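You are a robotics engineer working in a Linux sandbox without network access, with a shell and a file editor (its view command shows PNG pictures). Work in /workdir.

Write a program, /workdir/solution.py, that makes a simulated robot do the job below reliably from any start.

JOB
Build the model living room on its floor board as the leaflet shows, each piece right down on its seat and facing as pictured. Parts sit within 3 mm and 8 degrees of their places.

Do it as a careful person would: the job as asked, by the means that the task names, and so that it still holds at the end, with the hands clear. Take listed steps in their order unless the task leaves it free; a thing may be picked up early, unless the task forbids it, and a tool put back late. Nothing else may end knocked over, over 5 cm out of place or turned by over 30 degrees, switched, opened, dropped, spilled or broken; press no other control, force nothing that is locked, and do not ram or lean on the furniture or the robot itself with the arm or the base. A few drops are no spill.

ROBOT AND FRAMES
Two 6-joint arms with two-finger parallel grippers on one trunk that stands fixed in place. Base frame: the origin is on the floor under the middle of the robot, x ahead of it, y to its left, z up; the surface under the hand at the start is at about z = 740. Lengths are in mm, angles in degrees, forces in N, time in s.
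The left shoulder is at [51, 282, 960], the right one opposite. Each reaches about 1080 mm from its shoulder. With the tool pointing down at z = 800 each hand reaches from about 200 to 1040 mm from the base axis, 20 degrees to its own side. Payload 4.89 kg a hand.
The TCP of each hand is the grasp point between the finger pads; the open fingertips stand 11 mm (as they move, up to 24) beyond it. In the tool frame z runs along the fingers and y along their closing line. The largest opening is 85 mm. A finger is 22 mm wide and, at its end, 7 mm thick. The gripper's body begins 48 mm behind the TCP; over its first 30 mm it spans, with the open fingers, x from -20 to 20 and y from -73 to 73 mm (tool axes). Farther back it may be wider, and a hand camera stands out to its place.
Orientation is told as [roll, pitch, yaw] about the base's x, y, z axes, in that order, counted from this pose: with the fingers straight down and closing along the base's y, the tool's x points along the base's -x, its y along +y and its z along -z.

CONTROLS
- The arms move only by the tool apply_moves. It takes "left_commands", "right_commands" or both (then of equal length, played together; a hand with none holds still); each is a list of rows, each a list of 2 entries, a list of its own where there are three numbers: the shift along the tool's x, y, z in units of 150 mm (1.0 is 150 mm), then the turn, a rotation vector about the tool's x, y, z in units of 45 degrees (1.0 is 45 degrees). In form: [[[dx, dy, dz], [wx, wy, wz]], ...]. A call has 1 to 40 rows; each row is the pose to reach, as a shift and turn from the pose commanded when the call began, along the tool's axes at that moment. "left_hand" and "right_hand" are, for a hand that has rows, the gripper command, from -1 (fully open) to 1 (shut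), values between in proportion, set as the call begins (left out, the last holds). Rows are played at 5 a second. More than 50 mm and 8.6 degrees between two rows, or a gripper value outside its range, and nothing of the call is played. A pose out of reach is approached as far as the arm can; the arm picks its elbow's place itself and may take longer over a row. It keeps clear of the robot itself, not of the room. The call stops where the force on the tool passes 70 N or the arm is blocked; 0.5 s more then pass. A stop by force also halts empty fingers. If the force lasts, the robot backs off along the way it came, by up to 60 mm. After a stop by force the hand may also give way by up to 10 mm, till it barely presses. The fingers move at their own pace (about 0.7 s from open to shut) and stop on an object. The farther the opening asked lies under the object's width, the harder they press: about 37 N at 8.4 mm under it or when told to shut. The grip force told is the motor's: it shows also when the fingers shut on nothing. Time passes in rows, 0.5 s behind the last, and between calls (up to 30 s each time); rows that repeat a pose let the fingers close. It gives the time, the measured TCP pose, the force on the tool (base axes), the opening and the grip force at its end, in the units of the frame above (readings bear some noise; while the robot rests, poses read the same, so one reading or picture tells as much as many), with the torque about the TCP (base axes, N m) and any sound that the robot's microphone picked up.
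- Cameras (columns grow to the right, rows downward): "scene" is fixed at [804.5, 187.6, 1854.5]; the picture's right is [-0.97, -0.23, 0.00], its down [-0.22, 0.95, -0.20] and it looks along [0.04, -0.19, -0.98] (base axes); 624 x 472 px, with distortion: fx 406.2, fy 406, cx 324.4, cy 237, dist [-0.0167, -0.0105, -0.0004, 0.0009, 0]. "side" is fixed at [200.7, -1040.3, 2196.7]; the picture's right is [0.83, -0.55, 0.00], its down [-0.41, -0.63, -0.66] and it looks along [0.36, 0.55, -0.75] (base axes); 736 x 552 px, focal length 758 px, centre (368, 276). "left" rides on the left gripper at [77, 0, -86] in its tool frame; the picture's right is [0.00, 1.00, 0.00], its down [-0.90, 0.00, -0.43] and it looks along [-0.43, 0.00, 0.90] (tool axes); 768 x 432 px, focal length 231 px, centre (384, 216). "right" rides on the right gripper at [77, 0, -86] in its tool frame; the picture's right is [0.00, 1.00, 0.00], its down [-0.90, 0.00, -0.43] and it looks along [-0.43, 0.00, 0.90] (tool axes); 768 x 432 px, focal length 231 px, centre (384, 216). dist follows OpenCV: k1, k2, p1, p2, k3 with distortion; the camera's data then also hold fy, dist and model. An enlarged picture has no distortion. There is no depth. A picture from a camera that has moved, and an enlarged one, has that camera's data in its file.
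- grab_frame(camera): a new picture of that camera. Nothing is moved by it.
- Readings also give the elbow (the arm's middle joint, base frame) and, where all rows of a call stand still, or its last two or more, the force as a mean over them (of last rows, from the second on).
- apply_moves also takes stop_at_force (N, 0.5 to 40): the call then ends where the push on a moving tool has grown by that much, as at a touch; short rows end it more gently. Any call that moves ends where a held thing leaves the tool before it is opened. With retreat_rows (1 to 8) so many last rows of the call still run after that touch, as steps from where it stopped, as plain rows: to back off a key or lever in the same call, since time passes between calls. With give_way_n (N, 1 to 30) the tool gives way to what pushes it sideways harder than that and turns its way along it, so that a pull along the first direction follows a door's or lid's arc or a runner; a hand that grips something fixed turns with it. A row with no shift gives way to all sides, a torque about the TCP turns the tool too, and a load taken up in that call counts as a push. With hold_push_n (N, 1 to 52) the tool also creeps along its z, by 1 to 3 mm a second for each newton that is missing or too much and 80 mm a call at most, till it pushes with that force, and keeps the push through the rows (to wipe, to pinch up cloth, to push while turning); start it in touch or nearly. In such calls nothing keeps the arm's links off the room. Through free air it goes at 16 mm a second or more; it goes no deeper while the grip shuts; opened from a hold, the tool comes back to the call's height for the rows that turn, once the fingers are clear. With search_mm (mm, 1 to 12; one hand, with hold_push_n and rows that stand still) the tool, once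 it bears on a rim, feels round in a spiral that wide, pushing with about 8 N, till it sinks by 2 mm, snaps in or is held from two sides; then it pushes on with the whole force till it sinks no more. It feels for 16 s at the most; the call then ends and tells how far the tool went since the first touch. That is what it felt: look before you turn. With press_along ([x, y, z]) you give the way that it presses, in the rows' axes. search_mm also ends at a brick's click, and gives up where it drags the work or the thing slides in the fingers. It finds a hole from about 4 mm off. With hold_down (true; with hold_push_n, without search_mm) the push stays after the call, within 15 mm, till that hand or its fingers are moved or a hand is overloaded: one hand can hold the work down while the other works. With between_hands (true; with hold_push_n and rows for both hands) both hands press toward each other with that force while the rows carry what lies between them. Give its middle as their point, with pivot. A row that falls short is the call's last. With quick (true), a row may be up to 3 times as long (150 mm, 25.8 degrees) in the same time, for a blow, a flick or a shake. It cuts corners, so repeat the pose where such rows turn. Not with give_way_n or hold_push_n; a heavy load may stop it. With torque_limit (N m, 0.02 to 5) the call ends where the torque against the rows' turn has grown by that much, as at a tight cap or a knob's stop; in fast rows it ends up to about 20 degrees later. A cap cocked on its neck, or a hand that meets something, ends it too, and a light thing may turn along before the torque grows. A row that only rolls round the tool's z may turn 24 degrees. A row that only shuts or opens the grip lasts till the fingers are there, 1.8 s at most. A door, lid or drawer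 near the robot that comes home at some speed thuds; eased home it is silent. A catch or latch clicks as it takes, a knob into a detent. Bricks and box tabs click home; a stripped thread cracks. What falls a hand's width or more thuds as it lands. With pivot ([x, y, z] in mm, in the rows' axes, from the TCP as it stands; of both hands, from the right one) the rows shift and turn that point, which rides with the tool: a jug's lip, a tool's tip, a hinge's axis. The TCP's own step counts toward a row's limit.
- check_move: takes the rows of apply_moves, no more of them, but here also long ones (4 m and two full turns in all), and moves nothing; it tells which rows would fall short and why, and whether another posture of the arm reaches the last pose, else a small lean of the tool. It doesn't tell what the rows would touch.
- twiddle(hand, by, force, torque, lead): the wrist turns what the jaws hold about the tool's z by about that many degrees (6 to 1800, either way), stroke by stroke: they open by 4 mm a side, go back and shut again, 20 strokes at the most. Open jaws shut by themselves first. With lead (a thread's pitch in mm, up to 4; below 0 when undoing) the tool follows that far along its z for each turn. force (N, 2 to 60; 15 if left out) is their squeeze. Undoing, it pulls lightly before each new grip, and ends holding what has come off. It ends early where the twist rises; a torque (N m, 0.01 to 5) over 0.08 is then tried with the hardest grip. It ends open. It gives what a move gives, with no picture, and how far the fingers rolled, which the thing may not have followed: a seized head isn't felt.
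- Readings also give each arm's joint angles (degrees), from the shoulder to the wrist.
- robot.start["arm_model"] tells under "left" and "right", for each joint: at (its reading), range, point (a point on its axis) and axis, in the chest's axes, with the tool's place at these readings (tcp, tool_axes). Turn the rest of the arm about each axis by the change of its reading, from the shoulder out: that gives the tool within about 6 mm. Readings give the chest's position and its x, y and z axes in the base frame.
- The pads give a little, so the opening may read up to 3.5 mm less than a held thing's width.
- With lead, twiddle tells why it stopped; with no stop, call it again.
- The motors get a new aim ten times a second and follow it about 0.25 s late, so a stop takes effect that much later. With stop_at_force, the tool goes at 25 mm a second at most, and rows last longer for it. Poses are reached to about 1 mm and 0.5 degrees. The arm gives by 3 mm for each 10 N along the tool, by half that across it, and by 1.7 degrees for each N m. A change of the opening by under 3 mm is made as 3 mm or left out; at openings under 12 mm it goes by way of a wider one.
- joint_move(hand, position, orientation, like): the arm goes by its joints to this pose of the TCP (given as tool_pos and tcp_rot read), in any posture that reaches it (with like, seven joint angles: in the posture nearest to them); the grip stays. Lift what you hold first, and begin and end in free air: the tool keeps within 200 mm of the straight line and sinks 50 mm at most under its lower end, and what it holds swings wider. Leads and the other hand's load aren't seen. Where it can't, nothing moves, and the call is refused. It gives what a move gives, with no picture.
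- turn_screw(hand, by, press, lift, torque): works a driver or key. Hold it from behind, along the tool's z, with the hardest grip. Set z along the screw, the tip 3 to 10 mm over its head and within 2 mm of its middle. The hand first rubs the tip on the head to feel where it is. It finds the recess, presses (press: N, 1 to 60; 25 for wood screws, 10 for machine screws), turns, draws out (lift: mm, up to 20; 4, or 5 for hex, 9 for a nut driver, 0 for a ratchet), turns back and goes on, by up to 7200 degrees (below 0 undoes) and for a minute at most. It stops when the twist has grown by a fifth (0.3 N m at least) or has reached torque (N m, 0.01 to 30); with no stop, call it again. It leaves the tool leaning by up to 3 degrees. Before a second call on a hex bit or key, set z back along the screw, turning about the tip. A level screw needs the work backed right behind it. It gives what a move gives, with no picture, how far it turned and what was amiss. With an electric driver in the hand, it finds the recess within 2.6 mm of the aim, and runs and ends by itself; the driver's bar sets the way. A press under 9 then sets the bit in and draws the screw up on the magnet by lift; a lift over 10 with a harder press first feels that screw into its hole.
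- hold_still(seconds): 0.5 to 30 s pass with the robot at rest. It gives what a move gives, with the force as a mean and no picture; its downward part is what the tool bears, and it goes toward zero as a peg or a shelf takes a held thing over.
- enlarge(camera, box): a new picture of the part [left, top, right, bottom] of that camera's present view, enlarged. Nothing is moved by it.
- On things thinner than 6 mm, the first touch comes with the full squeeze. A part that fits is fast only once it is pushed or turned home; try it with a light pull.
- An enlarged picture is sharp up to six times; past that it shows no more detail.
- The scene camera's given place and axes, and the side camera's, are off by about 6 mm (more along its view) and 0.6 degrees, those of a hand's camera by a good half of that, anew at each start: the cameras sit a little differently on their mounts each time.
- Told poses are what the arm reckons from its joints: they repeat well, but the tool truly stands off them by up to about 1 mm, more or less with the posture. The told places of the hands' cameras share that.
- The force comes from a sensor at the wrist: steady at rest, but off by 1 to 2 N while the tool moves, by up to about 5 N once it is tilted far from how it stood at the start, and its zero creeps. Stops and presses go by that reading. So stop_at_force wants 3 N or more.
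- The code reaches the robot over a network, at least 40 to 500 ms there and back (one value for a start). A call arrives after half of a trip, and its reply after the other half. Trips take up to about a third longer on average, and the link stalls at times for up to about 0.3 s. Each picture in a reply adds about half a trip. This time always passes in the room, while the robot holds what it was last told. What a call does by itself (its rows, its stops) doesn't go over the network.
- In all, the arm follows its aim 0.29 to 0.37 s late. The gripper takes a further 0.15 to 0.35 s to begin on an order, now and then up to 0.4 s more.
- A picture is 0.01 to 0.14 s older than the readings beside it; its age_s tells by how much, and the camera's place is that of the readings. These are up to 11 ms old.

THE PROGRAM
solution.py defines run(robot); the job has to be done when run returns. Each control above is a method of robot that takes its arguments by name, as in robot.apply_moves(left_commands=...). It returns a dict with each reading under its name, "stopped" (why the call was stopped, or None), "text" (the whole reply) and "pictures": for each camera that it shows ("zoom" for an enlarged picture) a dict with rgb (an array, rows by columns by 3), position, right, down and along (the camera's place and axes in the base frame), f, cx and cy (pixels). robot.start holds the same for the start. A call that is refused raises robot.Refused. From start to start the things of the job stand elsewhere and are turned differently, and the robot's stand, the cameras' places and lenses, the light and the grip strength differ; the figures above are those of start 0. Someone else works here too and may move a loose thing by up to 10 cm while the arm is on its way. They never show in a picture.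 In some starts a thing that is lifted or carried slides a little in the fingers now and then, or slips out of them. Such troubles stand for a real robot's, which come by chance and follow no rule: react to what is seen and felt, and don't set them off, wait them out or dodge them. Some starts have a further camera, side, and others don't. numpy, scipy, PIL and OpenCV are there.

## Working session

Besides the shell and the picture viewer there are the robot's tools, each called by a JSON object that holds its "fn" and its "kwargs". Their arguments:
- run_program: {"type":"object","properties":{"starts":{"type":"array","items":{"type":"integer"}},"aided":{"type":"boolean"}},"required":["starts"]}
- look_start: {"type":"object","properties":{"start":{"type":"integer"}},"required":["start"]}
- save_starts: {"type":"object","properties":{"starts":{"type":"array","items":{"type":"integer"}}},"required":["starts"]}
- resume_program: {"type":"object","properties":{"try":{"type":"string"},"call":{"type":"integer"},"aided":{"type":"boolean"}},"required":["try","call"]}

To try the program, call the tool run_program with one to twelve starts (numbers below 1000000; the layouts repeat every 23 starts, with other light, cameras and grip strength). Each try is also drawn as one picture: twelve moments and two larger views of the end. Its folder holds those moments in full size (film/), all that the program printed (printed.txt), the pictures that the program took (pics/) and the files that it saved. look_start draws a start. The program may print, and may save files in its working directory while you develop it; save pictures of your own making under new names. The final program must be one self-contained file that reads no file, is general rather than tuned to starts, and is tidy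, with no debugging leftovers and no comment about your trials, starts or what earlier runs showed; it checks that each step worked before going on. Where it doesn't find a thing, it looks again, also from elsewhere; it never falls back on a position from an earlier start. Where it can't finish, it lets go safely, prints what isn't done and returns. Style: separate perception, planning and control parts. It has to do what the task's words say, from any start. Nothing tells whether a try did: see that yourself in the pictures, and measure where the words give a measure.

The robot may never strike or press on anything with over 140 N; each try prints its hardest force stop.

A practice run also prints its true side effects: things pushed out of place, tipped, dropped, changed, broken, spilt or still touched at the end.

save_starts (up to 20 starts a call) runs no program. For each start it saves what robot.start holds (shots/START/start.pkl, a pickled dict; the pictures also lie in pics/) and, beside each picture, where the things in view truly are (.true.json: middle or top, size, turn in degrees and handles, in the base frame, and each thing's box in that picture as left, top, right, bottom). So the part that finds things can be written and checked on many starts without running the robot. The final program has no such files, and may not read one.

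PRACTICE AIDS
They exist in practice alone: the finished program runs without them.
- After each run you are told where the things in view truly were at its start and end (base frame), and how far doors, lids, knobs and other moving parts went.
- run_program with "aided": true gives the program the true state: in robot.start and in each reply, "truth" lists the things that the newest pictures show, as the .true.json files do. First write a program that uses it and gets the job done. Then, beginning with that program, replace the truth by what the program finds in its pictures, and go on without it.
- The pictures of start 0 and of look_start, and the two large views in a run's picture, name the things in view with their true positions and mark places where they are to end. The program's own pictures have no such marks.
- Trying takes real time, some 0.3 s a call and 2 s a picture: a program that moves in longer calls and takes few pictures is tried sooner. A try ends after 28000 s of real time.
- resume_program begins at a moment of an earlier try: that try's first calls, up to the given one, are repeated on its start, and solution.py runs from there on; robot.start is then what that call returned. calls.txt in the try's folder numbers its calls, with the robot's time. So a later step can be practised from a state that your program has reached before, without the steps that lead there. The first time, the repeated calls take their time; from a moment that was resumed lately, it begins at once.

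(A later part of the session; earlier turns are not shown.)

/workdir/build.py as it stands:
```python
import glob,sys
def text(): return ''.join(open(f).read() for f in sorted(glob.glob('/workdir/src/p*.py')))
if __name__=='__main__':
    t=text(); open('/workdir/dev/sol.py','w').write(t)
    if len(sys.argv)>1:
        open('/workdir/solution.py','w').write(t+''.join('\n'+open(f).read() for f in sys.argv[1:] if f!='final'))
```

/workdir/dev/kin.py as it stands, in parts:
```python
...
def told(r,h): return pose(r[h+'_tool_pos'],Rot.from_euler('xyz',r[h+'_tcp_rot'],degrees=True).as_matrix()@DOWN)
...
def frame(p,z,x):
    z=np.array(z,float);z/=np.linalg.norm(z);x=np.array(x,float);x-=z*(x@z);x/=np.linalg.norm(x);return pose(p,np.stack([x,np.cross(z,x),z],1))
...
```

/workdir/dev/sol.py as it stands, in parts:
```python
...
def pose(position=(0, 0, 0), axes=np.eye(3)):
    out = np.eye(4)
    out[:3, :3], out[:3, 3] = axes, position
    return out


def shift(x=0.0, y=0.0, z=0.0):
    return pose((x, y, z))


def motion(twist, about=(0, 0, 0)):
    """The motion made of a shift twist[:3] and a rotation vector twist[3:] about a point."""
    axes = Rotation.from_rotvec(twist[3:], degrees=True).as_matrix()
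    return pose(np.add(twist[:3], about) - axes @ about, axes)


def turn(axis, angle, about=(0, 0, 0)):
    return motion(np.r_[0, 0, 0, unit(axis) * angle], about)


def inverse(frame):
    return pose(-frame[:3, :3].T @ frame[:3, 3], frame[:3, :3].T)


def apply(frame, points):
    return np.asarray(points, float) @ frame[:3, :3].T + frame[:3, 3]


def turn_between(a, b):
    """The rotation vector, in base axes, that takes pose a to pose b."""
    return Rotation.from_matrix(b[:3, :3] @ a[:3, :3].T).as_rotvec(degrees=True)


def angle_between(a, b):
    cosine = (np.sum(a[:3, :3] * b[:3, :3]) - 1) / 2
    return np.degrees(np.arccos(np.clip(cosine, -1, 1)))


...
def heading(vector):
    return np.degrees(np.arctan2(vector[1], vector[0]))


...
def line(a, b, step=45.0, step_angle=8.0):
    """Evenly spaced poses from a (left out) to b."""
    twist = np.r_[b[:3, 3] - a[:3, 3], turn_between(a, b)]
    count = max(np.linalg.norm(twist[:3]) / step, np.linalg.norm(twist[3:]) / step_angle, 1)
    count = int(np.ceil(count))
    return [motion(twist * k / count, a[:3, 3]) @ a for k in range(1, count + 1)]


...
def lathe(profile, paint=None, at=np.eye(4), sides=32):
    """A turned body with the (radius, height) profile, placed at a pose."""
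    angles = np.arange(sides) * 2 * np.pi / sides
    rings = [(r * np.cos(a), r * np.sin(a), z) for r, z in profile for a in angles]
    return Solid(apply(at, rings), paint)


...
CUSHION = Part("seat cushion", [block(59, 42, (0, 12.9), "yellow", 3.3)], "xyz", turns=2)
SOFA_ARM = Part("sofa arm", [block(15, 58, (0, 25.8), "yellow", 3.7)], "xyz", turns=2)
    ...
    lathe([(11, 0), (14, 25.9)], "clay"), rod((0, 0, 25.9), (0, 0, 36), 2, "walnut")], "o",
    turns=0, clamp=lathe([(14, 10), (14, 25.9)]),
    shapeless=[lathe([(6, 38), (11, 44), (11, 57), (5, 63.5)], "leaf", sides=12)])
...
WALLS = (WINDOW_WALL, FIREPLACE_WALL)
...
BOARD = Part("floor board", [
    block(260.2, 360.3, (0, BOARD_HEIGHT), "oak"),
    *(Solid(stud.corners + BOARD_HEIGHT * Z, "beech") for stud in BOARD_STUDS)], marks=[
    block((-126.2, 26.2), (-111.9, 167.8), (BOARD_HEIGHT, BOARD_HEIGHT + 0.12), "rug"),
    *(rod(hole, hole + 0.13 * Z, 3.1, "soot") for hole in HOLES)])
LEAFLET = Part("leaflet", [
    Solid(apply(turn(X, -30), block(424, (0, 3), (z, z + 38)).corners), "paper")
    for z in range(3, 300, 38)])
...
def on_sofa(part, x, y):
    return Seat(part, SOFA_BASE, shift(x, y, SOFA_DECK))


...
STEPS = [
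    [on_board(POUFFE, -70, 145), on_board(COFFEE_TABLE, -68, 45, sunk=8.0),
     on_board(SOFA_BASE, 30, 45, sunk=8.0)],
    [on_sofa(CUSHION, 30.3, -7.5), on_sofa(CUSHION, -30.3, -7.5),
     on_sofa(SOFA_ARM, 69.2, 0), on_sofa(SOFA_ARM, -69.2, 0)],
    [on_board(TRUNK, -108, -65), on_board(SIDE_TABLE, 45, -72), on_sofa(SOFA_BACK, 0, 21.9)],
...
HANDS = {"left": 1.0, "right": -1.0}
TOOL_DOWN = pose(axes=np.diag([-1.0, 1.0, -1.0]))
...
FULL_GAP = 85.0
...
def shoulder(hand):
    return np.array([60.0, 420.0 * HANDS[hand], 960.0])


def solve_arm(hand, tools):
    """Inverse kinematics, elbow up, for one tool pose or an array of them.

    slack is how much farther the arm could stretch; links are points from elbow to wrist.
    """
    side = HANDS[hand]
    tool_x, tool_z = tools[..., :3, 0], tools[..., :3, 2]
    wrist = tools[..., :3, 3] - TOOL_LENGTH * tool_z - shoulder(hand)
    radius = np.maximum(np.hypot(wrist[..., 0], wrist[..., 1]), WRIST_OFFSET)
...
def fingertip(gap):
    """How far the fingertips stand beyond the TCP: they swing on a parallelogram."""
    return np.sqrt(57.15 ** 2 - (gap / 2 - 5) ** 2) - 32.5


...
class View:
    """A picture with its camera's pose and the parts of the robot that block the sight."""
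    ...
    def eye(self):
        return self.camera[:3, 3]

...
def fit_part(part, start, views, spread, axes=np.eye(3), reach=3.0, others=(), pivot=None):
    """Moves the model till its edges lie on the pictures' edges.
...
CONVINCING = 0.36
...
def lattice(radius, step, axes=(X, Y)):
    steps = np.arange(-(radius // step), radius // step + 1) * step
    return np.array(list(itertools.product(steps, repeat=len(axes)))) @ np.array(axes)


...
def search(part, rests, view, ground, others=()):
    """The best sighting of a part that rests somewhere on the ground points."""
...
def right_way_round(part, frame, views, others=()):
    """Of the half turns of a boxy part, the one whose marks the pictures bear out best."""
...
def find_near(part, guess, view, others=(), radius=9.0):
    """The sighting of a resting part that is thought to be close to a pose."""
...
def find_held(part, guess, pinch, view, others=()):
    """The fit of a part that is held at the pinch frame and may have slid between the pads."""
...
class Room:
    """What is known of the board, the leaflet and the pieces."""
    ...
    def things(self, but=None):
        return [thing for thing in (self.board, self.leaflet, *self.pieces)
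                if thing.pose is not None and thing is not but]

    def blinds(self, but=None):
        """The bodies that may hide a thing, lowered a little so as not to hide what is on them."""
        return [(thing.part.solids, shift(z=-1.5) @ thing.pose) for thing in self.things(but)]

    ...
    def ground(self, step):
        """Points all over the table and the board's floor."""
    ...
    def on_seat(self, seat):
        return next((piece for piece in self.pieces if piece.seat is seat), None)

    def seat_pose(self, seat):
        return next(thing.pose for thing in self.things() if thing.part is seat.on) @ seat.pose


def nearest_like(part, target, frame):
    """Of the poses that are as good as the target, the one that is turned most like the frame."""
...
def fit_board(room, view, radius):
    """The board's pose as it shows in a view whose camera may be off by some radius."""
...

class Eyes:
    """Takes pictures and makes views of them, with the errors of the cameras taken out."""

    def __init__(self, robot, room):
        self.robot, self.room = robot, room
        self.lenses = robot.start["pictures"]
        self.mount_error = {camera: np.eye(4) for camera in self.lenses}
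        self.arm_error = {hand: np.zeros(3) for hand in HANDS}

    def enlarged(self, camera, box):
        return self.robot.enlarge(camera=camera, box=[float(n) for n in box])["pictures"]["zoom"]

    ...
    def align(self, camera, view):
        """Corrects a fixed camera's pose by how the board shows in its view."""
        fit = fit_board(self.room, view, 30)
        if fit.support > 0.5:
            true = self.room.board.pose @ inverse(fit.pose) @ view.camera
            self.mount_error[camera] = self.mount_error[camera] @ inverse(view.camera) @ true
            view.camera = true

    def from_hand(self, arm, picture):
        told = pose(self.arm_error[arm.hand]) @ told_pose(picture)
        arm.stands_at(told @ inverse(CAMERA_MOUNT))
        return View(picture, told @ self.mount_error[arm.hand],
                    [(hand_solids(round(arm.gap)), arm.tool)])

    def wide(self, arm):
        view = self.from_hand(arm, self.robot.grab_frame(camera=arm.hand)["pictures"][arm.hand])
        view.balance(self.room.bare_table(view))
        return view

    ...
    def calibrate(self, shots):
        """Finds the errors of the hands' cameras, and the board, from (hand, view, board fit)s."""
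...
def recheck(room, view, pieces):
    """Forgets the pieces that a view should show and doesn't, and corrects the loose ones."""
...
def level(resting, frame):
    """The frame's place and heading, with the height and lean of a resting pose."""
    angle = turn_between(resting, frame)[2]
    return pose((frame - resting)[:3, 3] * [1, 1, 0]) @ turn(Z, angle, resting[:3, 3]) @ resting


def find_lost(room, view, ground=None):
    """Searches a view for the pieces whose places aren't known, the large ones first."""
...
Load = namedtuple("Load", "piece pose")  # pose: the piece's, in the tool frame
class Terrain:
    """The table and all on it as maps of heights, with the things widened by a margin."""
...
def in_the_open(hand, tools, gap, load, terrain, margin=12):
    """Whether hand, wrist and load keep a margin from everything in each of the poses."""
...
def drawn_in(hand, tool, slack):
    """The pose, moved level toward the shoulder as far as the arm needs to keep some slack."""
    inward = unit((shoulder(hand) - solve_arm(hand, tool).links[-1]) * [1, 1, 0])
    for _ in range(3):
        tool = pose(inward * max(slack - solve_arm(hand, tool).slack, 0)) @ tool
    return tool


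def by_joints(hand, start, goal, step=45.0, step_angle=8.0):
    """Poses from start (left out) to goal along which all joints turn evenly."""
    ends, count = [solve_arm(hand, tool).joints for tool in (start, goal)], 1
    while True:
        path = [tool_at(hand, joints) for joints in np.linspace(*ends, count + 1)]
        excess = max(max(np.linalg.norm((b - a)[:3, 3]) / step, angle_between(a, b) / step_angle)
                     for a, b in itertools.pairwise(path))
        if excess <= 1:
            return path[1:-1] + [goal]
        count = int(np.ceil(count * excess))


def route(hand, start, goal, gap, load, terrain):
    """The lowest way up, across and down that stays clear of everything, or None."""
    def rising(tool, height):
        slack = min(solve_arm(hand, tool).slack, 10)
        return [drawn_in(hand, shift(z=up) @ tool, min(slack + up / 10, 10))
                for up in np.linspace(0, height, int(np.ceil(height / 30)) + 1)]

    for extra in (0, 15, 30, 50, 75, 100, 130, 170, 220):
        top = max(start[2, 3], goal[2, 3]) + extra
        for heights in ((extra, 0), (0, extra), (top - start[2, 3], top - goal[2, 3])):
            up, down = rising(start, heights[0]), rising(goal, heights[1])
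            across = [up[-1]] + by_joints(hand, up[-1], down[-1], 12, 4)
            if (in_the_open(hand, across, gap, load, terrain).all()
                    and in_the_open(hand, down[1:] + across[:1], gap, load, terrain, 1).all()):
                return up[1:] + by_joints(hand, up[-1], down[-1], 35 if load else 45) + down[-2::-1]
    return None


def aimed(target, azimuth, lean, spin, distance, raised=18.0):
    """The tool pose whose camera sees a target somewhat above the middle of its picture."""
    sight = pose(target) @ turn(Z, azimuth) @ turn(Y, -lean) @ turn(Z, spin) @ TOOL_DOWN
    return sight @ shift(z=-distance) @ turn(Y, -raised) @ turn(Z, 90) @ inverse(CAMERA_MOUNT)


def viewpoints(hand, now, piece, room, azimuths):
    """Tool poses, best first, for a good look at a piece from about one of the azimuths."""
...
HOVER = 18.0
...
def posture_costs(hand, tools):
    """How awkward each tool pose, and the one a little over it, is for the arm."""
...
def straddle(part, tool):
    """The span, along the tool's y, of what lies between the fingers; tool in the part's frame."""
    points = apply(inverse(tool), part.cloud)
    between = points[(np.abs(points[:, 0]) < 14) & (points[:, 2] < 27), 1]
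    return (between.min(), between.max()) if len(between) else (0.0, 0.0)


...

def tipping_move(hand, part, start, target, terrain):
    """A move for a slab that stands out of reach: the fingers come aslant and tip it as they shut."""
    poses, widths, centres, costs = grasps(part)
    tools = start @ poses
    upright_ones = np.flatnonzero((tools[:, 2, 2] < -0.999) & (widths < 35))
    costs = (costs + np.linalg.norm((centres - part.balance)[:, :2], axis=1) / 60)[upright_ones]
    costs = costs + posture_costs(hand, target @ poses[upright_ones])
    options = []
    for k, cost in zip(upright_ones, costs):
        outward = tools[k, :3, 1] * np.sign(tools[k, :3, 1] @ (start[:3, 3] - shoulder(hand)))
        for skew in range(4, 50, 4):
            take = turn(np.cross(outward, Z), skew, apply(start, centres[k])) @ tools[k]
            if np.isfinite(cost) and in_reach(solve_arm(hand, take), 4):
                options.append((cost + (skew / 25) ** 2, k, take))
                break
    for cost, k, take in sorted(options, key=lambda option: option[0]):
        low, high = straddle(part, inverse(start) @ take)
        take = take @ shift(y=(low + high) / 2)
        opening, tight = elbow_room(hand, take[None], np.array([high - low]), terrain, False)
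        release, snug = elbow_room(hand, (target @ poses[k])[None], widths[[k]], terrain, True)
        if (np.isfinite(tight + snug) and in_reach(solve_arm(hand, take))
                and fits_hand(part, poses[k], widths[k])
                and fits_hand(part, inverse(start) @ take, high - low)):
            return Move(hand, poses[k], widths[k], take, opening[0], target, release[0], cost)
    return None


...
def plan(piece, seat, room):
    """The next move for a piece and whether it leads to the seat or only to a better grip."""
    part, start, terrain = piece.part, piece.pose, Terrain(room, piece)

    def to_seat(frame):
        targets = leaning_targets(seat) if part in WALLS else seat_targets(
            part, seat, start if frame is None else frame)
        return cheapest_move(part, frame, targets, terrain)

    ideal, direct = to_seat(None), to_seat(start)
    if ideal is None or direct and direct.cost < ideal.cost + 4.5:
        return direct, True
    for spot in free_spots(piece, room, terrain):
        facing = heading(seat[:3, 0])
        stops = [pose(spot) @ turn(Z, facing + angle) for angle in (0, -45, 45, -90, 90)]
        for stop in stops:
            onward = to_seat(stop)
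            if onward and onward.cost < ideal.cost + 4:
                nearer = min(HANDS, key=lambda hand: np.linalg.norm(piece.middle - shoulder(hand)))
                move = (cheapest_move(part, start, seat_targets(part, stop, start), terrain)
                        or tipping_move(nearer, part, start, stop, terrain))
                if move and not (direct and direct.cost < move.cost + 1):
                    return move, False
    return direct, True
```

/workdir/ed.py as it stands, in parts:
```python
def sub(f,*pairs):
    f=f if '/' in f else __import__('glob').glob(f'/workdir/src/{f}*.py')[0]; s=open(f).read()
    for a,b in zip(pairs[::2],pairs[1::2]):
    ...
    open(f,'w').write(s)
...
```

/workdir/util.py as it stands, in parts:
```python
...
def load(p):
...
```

```bash
cd /workdir && cat > src/p6_control.py <<'E'


# ======================================================================================
# Control
# ======================================================================================

class Setback(Exception):
    """A step didn't go as planned."""


class Arm:
    """One arm: its readings, what it holds, and its moves."""

    def __init__(self, robot, hand):
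        self.robot, self.hand = robot, hand
        self.bias, self.load = np.zeros(6), None
        self.home = shift(420, 480 * HANDS[hand], 1050) @ TOOL_DOWN
        self.note(robot.start)

    def note(self, reply):
        def reading(name):
            return reply[f"{self.hand}_{name}"]

        axes = Rotation.from_euler("xyz", reading("tcp_rot"), degrees=True).as_matrix()
        self.told = pose(reading("tool_pos"), axes) @ TOOL_DOWN
        self.gap, self.force = reading("finger_gap"), np.array(reading("contact_force"))

    def stands_at(self, tool):
        """Takes note of where the tool really is at the present readings."""
        self.bias = np.r_[(tool - self.told)[:3, 3], turn_between(self.told, tool)]

    @property
    def tool(self):
        return motion(self.bias, self.told[:3, 3]) @ self.told

    def follow(self, path, gap=None, **options):
        """Moves through the poses; tells why the robot stopped short, if it did."""
        if gap is not None:
            options[f"{self.hand}_hand"] = float(np.clip(1 - 2 * gap / FULL_GAP, -1, 1))
        for first in range(0, len(path), 40):
            steps = inverse(self.tool) @ np.array(path[first:first + 40])
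            rows = [[(step[:3, 3] / 150).tolist(), (turn_between(np.eye(4), step) / 45).tolist()]
                    for step in steps]
            reply = self.robot.apply_moves(**{f"{self.hand}_commands": rows}, **options)
            self.note(reply)
            if reply["stopped"]:
                return reply["stopped"]
        return None

    def through(self, *poses, step=25.0, **options):
        """Moves in straight lines and comes to rest."""
        path = [row for a, b in itertools.pairwise([self.tool, *poses]) for row in line(a, b, step, 5)]
        return self.follow(path + path[-1:], **options)

    def set_gap(self, gap):
        self.follow([self.tool] * 3, gap)


class Worker:
    """Looks at, picks up and puts down single pieces."""

    def __init__(self, robot):
        self.room = Room()
        self.eyes = Eyes(robot, self.room)
        self.arms = {hand: Arm(robot, hand) for hand in HANDS}

    # ---- Getting about

    def go(self, arm, goal, gap=None):
        terrain = Terrain(self.room, arm.load and arm.load.piece)
        path = route(arm.hand, arm.tool, goal, arm.gap, gap or arm.gap, arm.load, terrain)
        if path is None:
            raise Setback("there is no clear way")
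        stopped = arm.follow(path + path[-1:], gap)
        if stopped:
            raise Setback(stopped)

    def park(self, arm):
        if np.linalg.norm((arm.tool - arm.home)[:3, 3]) > 20:
            self.go(arm, arm.home, FULL_GAP)

    def use(self, hand):
        """The arm, with the other one out of its way."""
        for other in self.arms.values():
            if other.hand != hand:
                self.park(other)
        return self.arms[hand]

    def back_off(self, arm, distance=45.0):
        """Draws the empty hand back along its fingers and on till it is in the open."""
        arm.through(stand_off(arm.hand, arm.tool, arm.gap, Terrain(self.room), distance))

    # ---- Looking

    def find_board(self):
        room = self.room
        for arm in self.arms.values():
            self.park(arm)
        for camera in self.fixed_cameras():
            view = self.eyes.overview(camera)
            board = search(BOARD, [np.eye(4)], view, room.ground(8))
            if board.quality > CONVINCING:
                room.board.pose = board.pose
                behind = lattice(240, 8) + board.pose[:3, 3] + 300 * X
                room.leaflet.pose = search(LEAFLET, [np.eye(4)], view, behind, room.blinds()).pose
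                return camera, view
        raise Setback("the floor board isn't to be seen")

    def fixed_cameras(self):
        return [camera for camera in ("scene", "side") if camera in self.eyes.lenses]

    def get_bearings(self):
        """Finds the board, calibrates the cameras on it, and finds the pieces."""
        room, shots = self.room, []
        camera, overview = self.find_board()
        first_guess = room.board.pose
        for hand, side in HANDS.items():
            arm = self.use(hand)
            for azimuth, lean, spin in ((0, 22, 0), (85, 38, 20), (10, 28, 165)):
                self.go(arm, aimed(room.board.middle + (-20, 30, 0), -side * azimuth, lean,
                                   -side * spin, 290, 8), FULL_GAP)
                view = self.eyes.middling(arm)
                shots.append((hand, view, fit_board(room, view, 27)))
        shots = [shot for shot in shots if shot[2].support > 0.5]
        if any(sum(shot[0] == hand for shot in shots) < 2 for hand in HANDS):
            raise Setback("the hands' cameras don't show the board")
        self.eyes.calibrate(shots)
        if room.leaflet.pose is not None:
            room.leaflet.pose = room.board.pose @ inverse(first_guess) @ room.leaflet.pose
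        self.eyes.align(camera, overview)
        find_lost(room, overview)

    def survey(self):
        """Checks all pieces from the fixed cameras and looks for the lost ones."""
        for arm in self.arms.values():
            self.park(arm)
        for number, camera in enumerate(self.fixed_cameras()):
            view = self.eyes.overview(camera)
            if number == 0:
                recheck(self.room, view, self.room.pieces)
            else:
                self.eyes.align(camera, view)
            find_lost(self.room, view)
            if all(piece.pose is not None for piece in self.room.pieces):
                return

    def hunt(self, piece):
        """Looks for a lost piece, at last with the hands' cameras from several places."""
        self.survey()
        for (hand, side), aside, azimuth in itertools.product(HANDS.items(), (330, 60), (0, 50)):
            if piece.pose is None:
                arm = self.use(hand)
                self.go(arm, aimed(self.room.board.middle + side * aside * Y, -side * azimuth,
                                   30, 0, 420), FULL_GAP)
                find_lost(self.room, self.eyes.wide(arm))
        if piece.pose is None:
            raise Setback("it isn't to be seen")

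    def look_at(self, piece):
        """Goes to where a hand's camera sees a piece well; gives a wide and a close view."""
        arm = self.use(nearer_hand(piece.middle))
        azimuths = [heading(piece.middle - shoulder(arm.hand))]
        if piece.part.marks:
            azimuths = [heading(side * piece.pose[:3, 1]) for side in (1, -1)]
        place = next(viewpoints(arm.hand, arm.tool, piece, self.room, azimuths), None)
        if place is None:
            raise Setback("there is no place to see it from")
        self.go(arm, place, FULL_GAP)
        wide = self.eyes.wide(arm)
        return wide, self.eyes.close(arm, wide, piece.corners, 20)

    def inspect(self, piece):
        """Measures a loose piece and its neighbours from close by."""
        room, part = self.room, piece.part
        wide, close = self.look_at(piece)
        around = piece.middle
        recheck(room, wide, [other for other in room.things(piece) if other in room.pieces
                             and other.seat is None and np.linalg.norm(other.middle - around) < 220])
        sighting = find_near(part, piece.pose, close, room.blinds(piece))
        piece.pose = None if sighting.quality < CONVINCING else right_way_round(
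            part, level(piece.pose, sighting.pose), [close], room.blinds(piece))
        if piece.pose is None:
            raise Setback("it isn't where it was")

    def measure_load(self, arm, exactly):
        """The held piece's pose as the hand's camera shows it; exactly: taken against the board."""
        piece, others = arm.load.piece, self.room.blinds(arm.load.piece)
        wide = self.eyes.wide(arm)
        fit = find_held(piece.part, arm.tool @ arm.load.pose, arm.tool @ shift(z=10), wide, others)
        piece.pose = fit.pose
        if exactly:
            close = self.eyes.close(arm, wide, piece.corners, 6)
            fit = find_held(piece.part, fit.pose, arm.tool @ shift(z=10), close, others)
            piece.pose = fit.pose
        if fit.support < 0.45:
            raise Setback("it doesn't show between the fingers")
        arm.load = Load(piece, inverse(arm.tool) @ fit.pose)
        if exactly:
            arm.stands_at(board_correction(self.room, wide) @ arm.tool)
        return arm.tool @ arm.load.pose

    # ---- Handling

    def pick_up(self, arm, piece, move):
        room, part = self.room, piece.part
        ready = stand_off(arm.hand, move.take, move.opening, Terrain(room), 30)
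        self.go(arm, ready, move.opening)
        close = self.eyes.close(arm, self.eyes.wide(arm), piece.corners, 12)
        sighting = find_near(part, piece.pose, close, room.blinds(piece), 4.5)
        drift = level(piece.pose, sighting.pose) @ inverse(piece.pose)
        if (sighting.quality < 0.8 * CONVINCING
                or np.linalg.norm(apply(drift, piece.middle) - piece.middle) > 4):
            piece.pose = None
            raise Setback("it has been moved")
        take = pose(apply(drift, move.take[:3, 3]), move.take[:3, :3])
        if arm.through(drawn_in(arm.hand, take @ inverse(move.take) @ ready, 1),
                       drawn_in(arm.hand, take, 1), step=5, stop_at_force=5):
            arm.through(ready)
            raise Setback("the fingers met something on their way to it")
        for gap in np.arange(move.opening - 18, move.width + 3, -5):
            arm.set_gap(gap)
        arm.set_gap(0)
        if not -5 < arm.gap - move.width < 4:
            arm.set_gap(move.opening)
            arm.through(ready)
            piece.pose = None
            raise Setback("the fingers didn't shut on it")
        arm.load = Load(piece, inverse(move.grasp))
        stopped = arm.through(drawn_in(arm.hand, shift(z=HOVER) @ arm.tool, 2), step=9)
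        if stopped:
            raise Setback(stopped)
        self.measure_load(arm, False)

    def over(self, arm, target, height):
        """The tool pose that holds the load at a height over its target."""
        return shift(z=height) @ target @ inverse(arm.load.pose)

    def line_up(self, arm, target):
        """Brings the load over its target till the pictures agree; gives the target as aimed at."""
        part = arm.load.piece.part
        self.go(arm, drawn_in(arm.hand, self.over(arm, target, HOVER), 2))
        for _ in range(3):
            held = self.measure_load(arm, True)
            target = within_reach(arm.hand, arm.load, nearest_like(part, target, held))
            if target is None:
                raise Setback("it can't be put down as it is held")
            hover = self.over(arm, target, HOVER)
            if np.linalg.norm((hover - arm.tool)[:3, 3]) < 4 and angle_between(hover, arm.tool) < 3:
                break
            arm.through(hover)
        return target

    def lower(self, arm, target, force):
        """Lowers the load till it bears; tells how high over its target it stopped."""
        stopped = arm.through(self.over(arm, target, 12), self.over(arm, target, -8), step=2,
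                              stop_at_force=force)
        if not self.holds(arm):
            raise Setback(stopped or "it slipped out")
        return (arm.tool @ arm.load.pose - target)[2, 3]

    def holds(self, arm):
        low, high = straddle(arm.load.piece.part, inverse(arm.load.pose))
        return arm.gap > 6

    def put_down(self, arm, move, on_seat):
        piece = arm.load.piece
        target = self.line_up(arm, move.target)
        self.lower(arm, target, 12 if on_seat else 4)
        self.let_go(arm, move.release)
        piece.pose = target
        self.back_off(arm)

    def let_go(self, arm, opening):
        arm.load.piece.pose, arm.load = arm.tool @ arm.load.pose, None
        arm.set_gap(opening)

    def check_seated(self, piece, seat, wide, close):
        """Whether the views show a piece right down on its seat."""
        room, part = self.room, piece.part
        place = nearest_like(part, room.seat_pose(seat), piece.pose)
        piece.pose = place
        correction = board_correction(room, wide)
        fit = fit_part(part, inverse(correction) @ place, [close], (1, 1, 1, 1, 1, 2),
                       others=room.blinds(piece))
        found = correction @ fit.pose
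        place = nearest_like(part, place, found)
        off = np.linalg.norm((found - place)[:3, 3])
        return fit.support > 0.5 and off < 2.0 and angle_between(found, place) < 5
E
cat > src/p7_job.py <<'E'


# ======================================================================================
# The job
# ======================================================================================

ATTEMPTS = 2


def attempt(worker, seat, number):
    """Brings a piece one move nearer to sitting on a seat."""
    room = worker.room
    loose = [piece for piece in room.pieces if piece.part is seat.part and piece.seat is None]
    loose.sort(key=lambda piece: np.inf if piece.pose is None else piece.pose[0, 3])
    piece = loose[0]
    if piece.pose is None:
        worker.hunt(piece)
    for _ in range(4):
        worker.inspect(piece)
        move, final = plan(piece, room.seat_pose(seat), room)
        if move is None:
            raise Setback("there is no way to grip it")
        arm = worker.use(move.hand)
        worker.pick_up(arm, piece, move)
        worker.put_down(arm, move, final)
        if final:
            wide = worker.eyes.wide(arm)
            worker.check_seated(piece, seat, wide, worker.eyes.close(arm, wide, piece.corners, 10))
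            piece.seat = seat
            return


def recover(worker):
    for arm in worker.arms.values():
        if arm.load:
            piece = arm.load.piece
            worker.let_go(arm, FULL_GAP)
            piece.pose = None
            worker.back_off(arm)


def run(robot):
    worker = Worker(robot)
    worker.get_bearings()
    for step in STEPS:
        for seat in step:
            for number in range(ATTEMPTS):
                if worker.room.on_seat(seat) is None:
                    try:
                        attempt(worker, seat, number)
                    except Setback as setback:
                        print(f"{seat.part.name}: {setback}")
                        recover(worker)
E
python3 - <<'E'
from ed import *
sub('p2','clamp=lathe([(14, 10), (14, 25.9)])','clamp=lathe([(14, 21), (14, 27)])',
'''    [on_sofa(CUSHION, 30.3, -7.5), on_sofa(CUSHION, -30.3, -7.5),
     on_sofa(SOFA_ARM, 69.2, 0), on_sofa(SOFA_ARM, -69.2, 0)],''','''    [on_sofa(CUSHION, 30.3, -7.5), on_sofa(CUSHION, -30.3, -7.5),
     on_sofa(SOFA_ARM, 69.2, 0), on_sofa(SOFA_ARM, -69.2, 0)],''')
sub('p3','def solve_arm(','''def nearer_hand(point):
    return "left" if point[1] > 0 else "right"


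def solve_arm(''')
sub('p5','''                nearer = min(HANDS, key=lambda hand: np.linalg.norm(piece.middle - shoulder(hand)))
''','','tipping_move(nearer, part','tipping_move(nearer_hand(piece.middle), part',
'def route(hand, start, goal, gap, load, terrain):','def route(hand, start, goal, gap_now, gap, load, terrain):',
'def by_joints(','''def stand_off(hand, tool, gap, terrain, least):
    """The pose, drawn back along the fingers, in which the empty hand is in the open."""
    poses = [drawn_in(hand, tool @ shift(z=-back), 3) for back in np.arange(least, least + 50, 8)]
    for margin in (12, 4, 1):
        clear = in_the_open(hand, poses, gap, None, terrain, margin)
        if clear.any():
            return poses[clear.argmax()]
    return poses[-1]


def by_joints(''',
'def tipping_move(','''def within_reach(hand, load, target):
    """The target, leant by a little if need be, such that the arm can take the load there."""
    inward = (shoulder(hand) - target[:3, 3]) * [1, 1, 0]
    axis = target[:3, 0] if load.piece.part in WALLS else np.cross(Z, inward)
    for lean in np.arange(0, 2.6, 0.5):
        leant = turn(axis, lean, target[:3, 3]) @ target
        if np.isfinite(posture_costs(hand, (leant @ inverse(load.pose))[None])[0]):
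            return leant
    return None


def tipping_move(''')
sub('p4b','class Eyes:','''def board_correction(room, view):
    """The small shift that takes things from where a hand's view shows them to the board's frame."""
    fit = fit_part(BOARD, room.board.pose, [view], (0.7, 0.7, 0.7, 0.01, 0.01, 0.01), reach=2.5,
                   others=room.blinds(room.board))
    trusted = fit.support > 0.5 and fit.seen > 150
    return room.board.pose @ inverse(fit.pose) if trusted else np.eye(4)


class Eyes:''','''    def wide(self, arm):''','''    def middling(self, arm):
        """The middle of a hand camera's view, with the fingertips in it."""
        size = np.array(self.lenses[arm.hand]["rgb"].shape[1::-1])
        return self.from_hand(arm, self.enlarged(arm.hand, np.r_[0.18 * size, 0.82 * size]))

    def wide(self, arm):''')
E
cat > dev/trace.py <<'E'
# ---- development tracing ----
import pickle as _pk, time as _tm, traceback as _tb
np.set_printoptions(precision=1,suppress=True,linewidth=200,floatmode='fixed')
_S={'n':0,'calls':0,'log':[],'w':None,'truth':{},'last':None}
def _rel(A,B):
    return np.r_[(B-A)[:3,3],turn_between(A,B)]
def _loc(A,B):
    D=inverse(A)@B; return np.r_[D[:3,3],turn_between(np.eye(4),D)]
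class _Robot:
    def __init__(s,r): s.r=r; s.start=r.start; s.Refused=r.Refused
    def __getattr__(s,k):
        def call(**kw):
            _S['calls']+=1; rep=getattr(s.r,k)(**kw)
            for p in rep.get('pictures',{}).values(): _S['n']+=1; p['n']=_S['n']
            if rep.get('stopped'): print('   stop:',rep['stopped'][:110]) if 'grown' not in rep['stopped'] and 'touch' not in rep['stopped'] else 0
            if k not in('enlarge','grab_frame'):
                _S['last']=rep
                for l in rep['text'].split('\n'):
                    if any(w in l.lower() for w in('sound','heard','short','thud','click','search','felt')): print('   text:',l[:200])
            _S['log'].append(('call',k,kw,{a:b for a,b in rep.items() if a!='pictures'}))
            return rep
        return call
_vi=View.__init__
def _vinit(s,picture,camera,screens=()): _vi(s,picture,camera,screens); s.n=picture.get('n',_S['n'])
View.__init__=_vinit
def _note(kind,part,F,view,**kw):
    w=_S['w']; _S['log'].append(('fit',kind,part.name,F,view.n,view.camera.copy(),dict(kw,things=[(t.part.name,t.pose) for t in w.room.things()],arms={h:(a.tool,a.gap) for h,a in w.arms.items()})))
def _wrap(owner,name,after=None,before=None):
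    f=owner[name] if isinstance(owner,dict) else getattr(owner,name)
    def g(*a,**k):
        if before: before(*a,**k)
        r=f(*a,**k)
        if after: after(r,*a,**k)
        return r
    owner.__setitem__(name,g) if isinstance(owner,dict) else setattr(owner,name,g)
_G=globals()
def _plan(r,piece,seat,room,*a,**k):
    m,fin=r; p=piece
    if m is None: return print('   no plan',piece.pose[:3,3],piece.pose[2,:3])
    a,b=solve_arm(m.hand,m.take),solve_arm(m.hand,m.target@m.grasp); tip=apply(m.grasp,fingertip(m.width)*Z)
    print(f'   plan {p.pose[:2,3]} {"" if fin else "VIA "+str(m.target[:2,3])} {m.hand[0]} w{m.width:.0f} o{m.opening:.0f}/{m.release:.0f} tilt{np.degrees(np.arccos(np.clip(-m.grasp[2,2],-1,1))):.0f} tip{tip} skew{angle_between(m.take,p.pose@m.grasp):.0f} lean{np.degrees(np.arccos(min(1,m.target[2,2]))):.0f} sl{a.slack:.0f}/{b.slack:.0f} c{m.cost:.1f}')
_wrap(_G,'plan',_plan)
_wrap(_G,'attempt',before=lambda w,seat,n:print(f'== {seat.part.name} #{n} call {_S["calls"]} t {_S["last"]["time_s"]:.0f} real {_tm.time()-_S["t0"]:.0f}'))
def _near(r,part,guess,view,*a,**k):
    _note('near',part,r.pose,view,guess=guess); print(f'   near p{view.n} {part.name} q{r.quality:.2f} sh{r.share:.2f}',_rel(guess,r.pose)[[0,1,5]])
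_wrap(_G,'find_near',_near)
def _held(r,part,guess,pinch,view,*a,**k):
    _note('held',part,r.pose,view,guess=guess,pinch=pinch); print(f'   held p{view.n} s{r.support:.2f} len{r.seen:.0f}',_loc(pinch,r.pose@inverse(guess)@pinch),'gap',[a.gap for a in _S['w'].arms.values() if a.load])
_wrap(_G,'find_held',_held)
_wrap(_G,'fit_part',lambda r,*a,**k:_S.__setitem__('fit',r))
def _bc(r,room,view): _S['bc']=r; _note('board',BOARD,_S['fit'].pose,view); print(f'   board s{_S["fit"].support:.2f} len{_S["fit"].seen:.0f}',_rel(room.board.pose,r@room.board.pose)[:3])
_wrap(_G,'board_correction',_bc)
_wrap(Worker,'lower',lambda r,w,arm,target,*a,**k:print(f'   lower {r:.1f} off',_rel(target,arm.tool@arm.load.pose),'F',arm.force))
def _cs(r,w,piece,seat,wide,close):
    f=_S['fit']; _note('seat',piece.part,f.pose,close); F=_S['bc']@f.pose; print(f'   SEATED {r} p{close.n} s{f.support:.2f} len{f.seen:.0f}',_rel(nearest_like(piece.part,w.room.seat_pose(seat),F),F))
_wrap(Worker,'check_seated',_cs)
def _cal(r,e,shots): print('cal',[round(float(s[2].support),2) for s in shots],*[_loc(np.eye(4),e.mount_error[h]) for h in HANDS],e.arm_error['left'],_loc(np.eye(4),e.room.board.pose),f'pads {_S["fit"].support:.2f}')
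_wrap(Eyes,'calibrate',_cal)
def _search(r,part,rests,view,*a,**k):
    if r.pose is not None: _note('search',part,r.pose,view)
    if r.quality<.62 or _S['calls']>45: print(f'   search {part.name} x{len(rests)} q{r.quality:.2f}',*(() if r.pose is None else (r.pose[:3,3],r.pose[2,:3])))
_wrap(_G,'search',_search)
_wrap(Worker,'__init__',lambda r,w,robot:_S.__setitem__('w',w))
_run=run
def run(robot):
    _S['t0']=_tm.time()
    try: _run(_Robot(robot))
    except Exception: print(_tb.format_exc())
    print('end calls',_S['calls'],'pics',_S['n'],'t',_S['last']['time_s'],'real',round(_tm.time()-_S['t0']),'cpu',round(_tm.process_time()))
    _pk.dump(_S['log'],open('log.pkl','wb'))
_out=open('trace.txt','w')
def print(*a,**k):
    import builtins; builtins.print(*a,**k,file=_out,flush=True)
    if a and not str(a[0]).startswith(('  ','==','cal')): builtins.print(*a,**k)
E
python3 build.py dev/trace.py && python3 -m pyflakes dev/sol.py
```

```text
python3.13: No module named pyflakes
```

{"fn": "run_program", "kwargs": {"starts": [2]}}

```text
start 2: the program ran to its end; ended at 726 s after 424 calls; force stops 0; side effects: none; picture: runs/010_start2/film.png
truly, at the start (base frame, mm): model window wall middle [1029.0, 244.0, 797.0], turned -99.0 degrees; model fireplace wall middle [1074.0, -311.0, 797.0], turned -86.0 degrees; model sofa base middle [627.0, 194.0, 759.0], turned -84.0 degrees; model sofa arm middle [846.0, 383.0, 753.0], turned -111.0 degrees; model seat cushion middle [850.0, 173.0, 746.0], turned -121.0 degrees; model sofa arm middle [785.0, 308.0, 753.0], turned -99.0 degrees; model seat cushion middle [934.0, 235.0, 746.0], turned -82.0 degrees; model sofa back middle [938.0, 356.0, 761.0], turned -75.0 degrees; model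 coffee table middle [642.0, -223.0, 760.0], turned -124.0 degrees; model sideboard middle [983.0, -366.0, 775.0], turned -104.0 degrees; model armchair middle [663.0, -364.0, 766.0], turned -87.0 degrees; model trunk middle [980.0, -515.0, 755.0], turned -61.0 degrees; model pouffe middle [801.0, -324.0, 755.0], turned -80.0 degrees; model side table middle [737.0, -392.0, 762.0], turned -77.0 degrees; model tree middle [762.0, -506.0, 772.0], turned -60.0 degrees; model lamp stand middle [884.0, -302.0, 788.0], turned -113.0 degrees
truly, at the end (base frame, mm): model window wall middle [980.0, -6.0, 817.0], turned -89.0 degrees; model fireplace wall middle [977.0, -183.0, 817.0], turned -90.0 degrees; model sofa base middle [895.0, -30.0, 774.0], turned -90.0 degrees; model sofa arm middle [895.0, 39.0, 801.0], turned -90.0 degrees; model seat cushion middle [888.0, -60.0, 794.0], turned -90.0 degrees; model sofa arm middle [895.0, -99.0, 801.0], turned -91.0 degrees; model seat cushion middle [887.0, 0.0, 794.0], turned -90.0 degrees; model sofa back middle [917.0, -30.0, 809.0], turned -90.0 degrees; model coffee table middle [797.0, -30.0, 775.0], turned -90.0 degrees; model sideboard middle [805.0, -232.0, 795.0], turned -180.0 degrees; model armchair middle [830.0, -150.0, 786.0], turned 180.0 degrees; model trunk middle [757.0, -140.0, 775.0], turned -90.0 degrees; model pouffe middle [795.0, 70.0, 775.0], turned -81.0 degrees; model side table middle [910.0, -147.0, 782.0], turned -77.0 degrees; model tree middle [920.0, -225.0, 792.0], turned -60.0 degrees; model lamp stand middle [920.0, 78.0, 808.0], turned -90.0 degrees
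fireplace wall: it isn't where it was
window wall: it has been moved
end calls 424 pics 214 t 725.2 real 926 cpu 320
```

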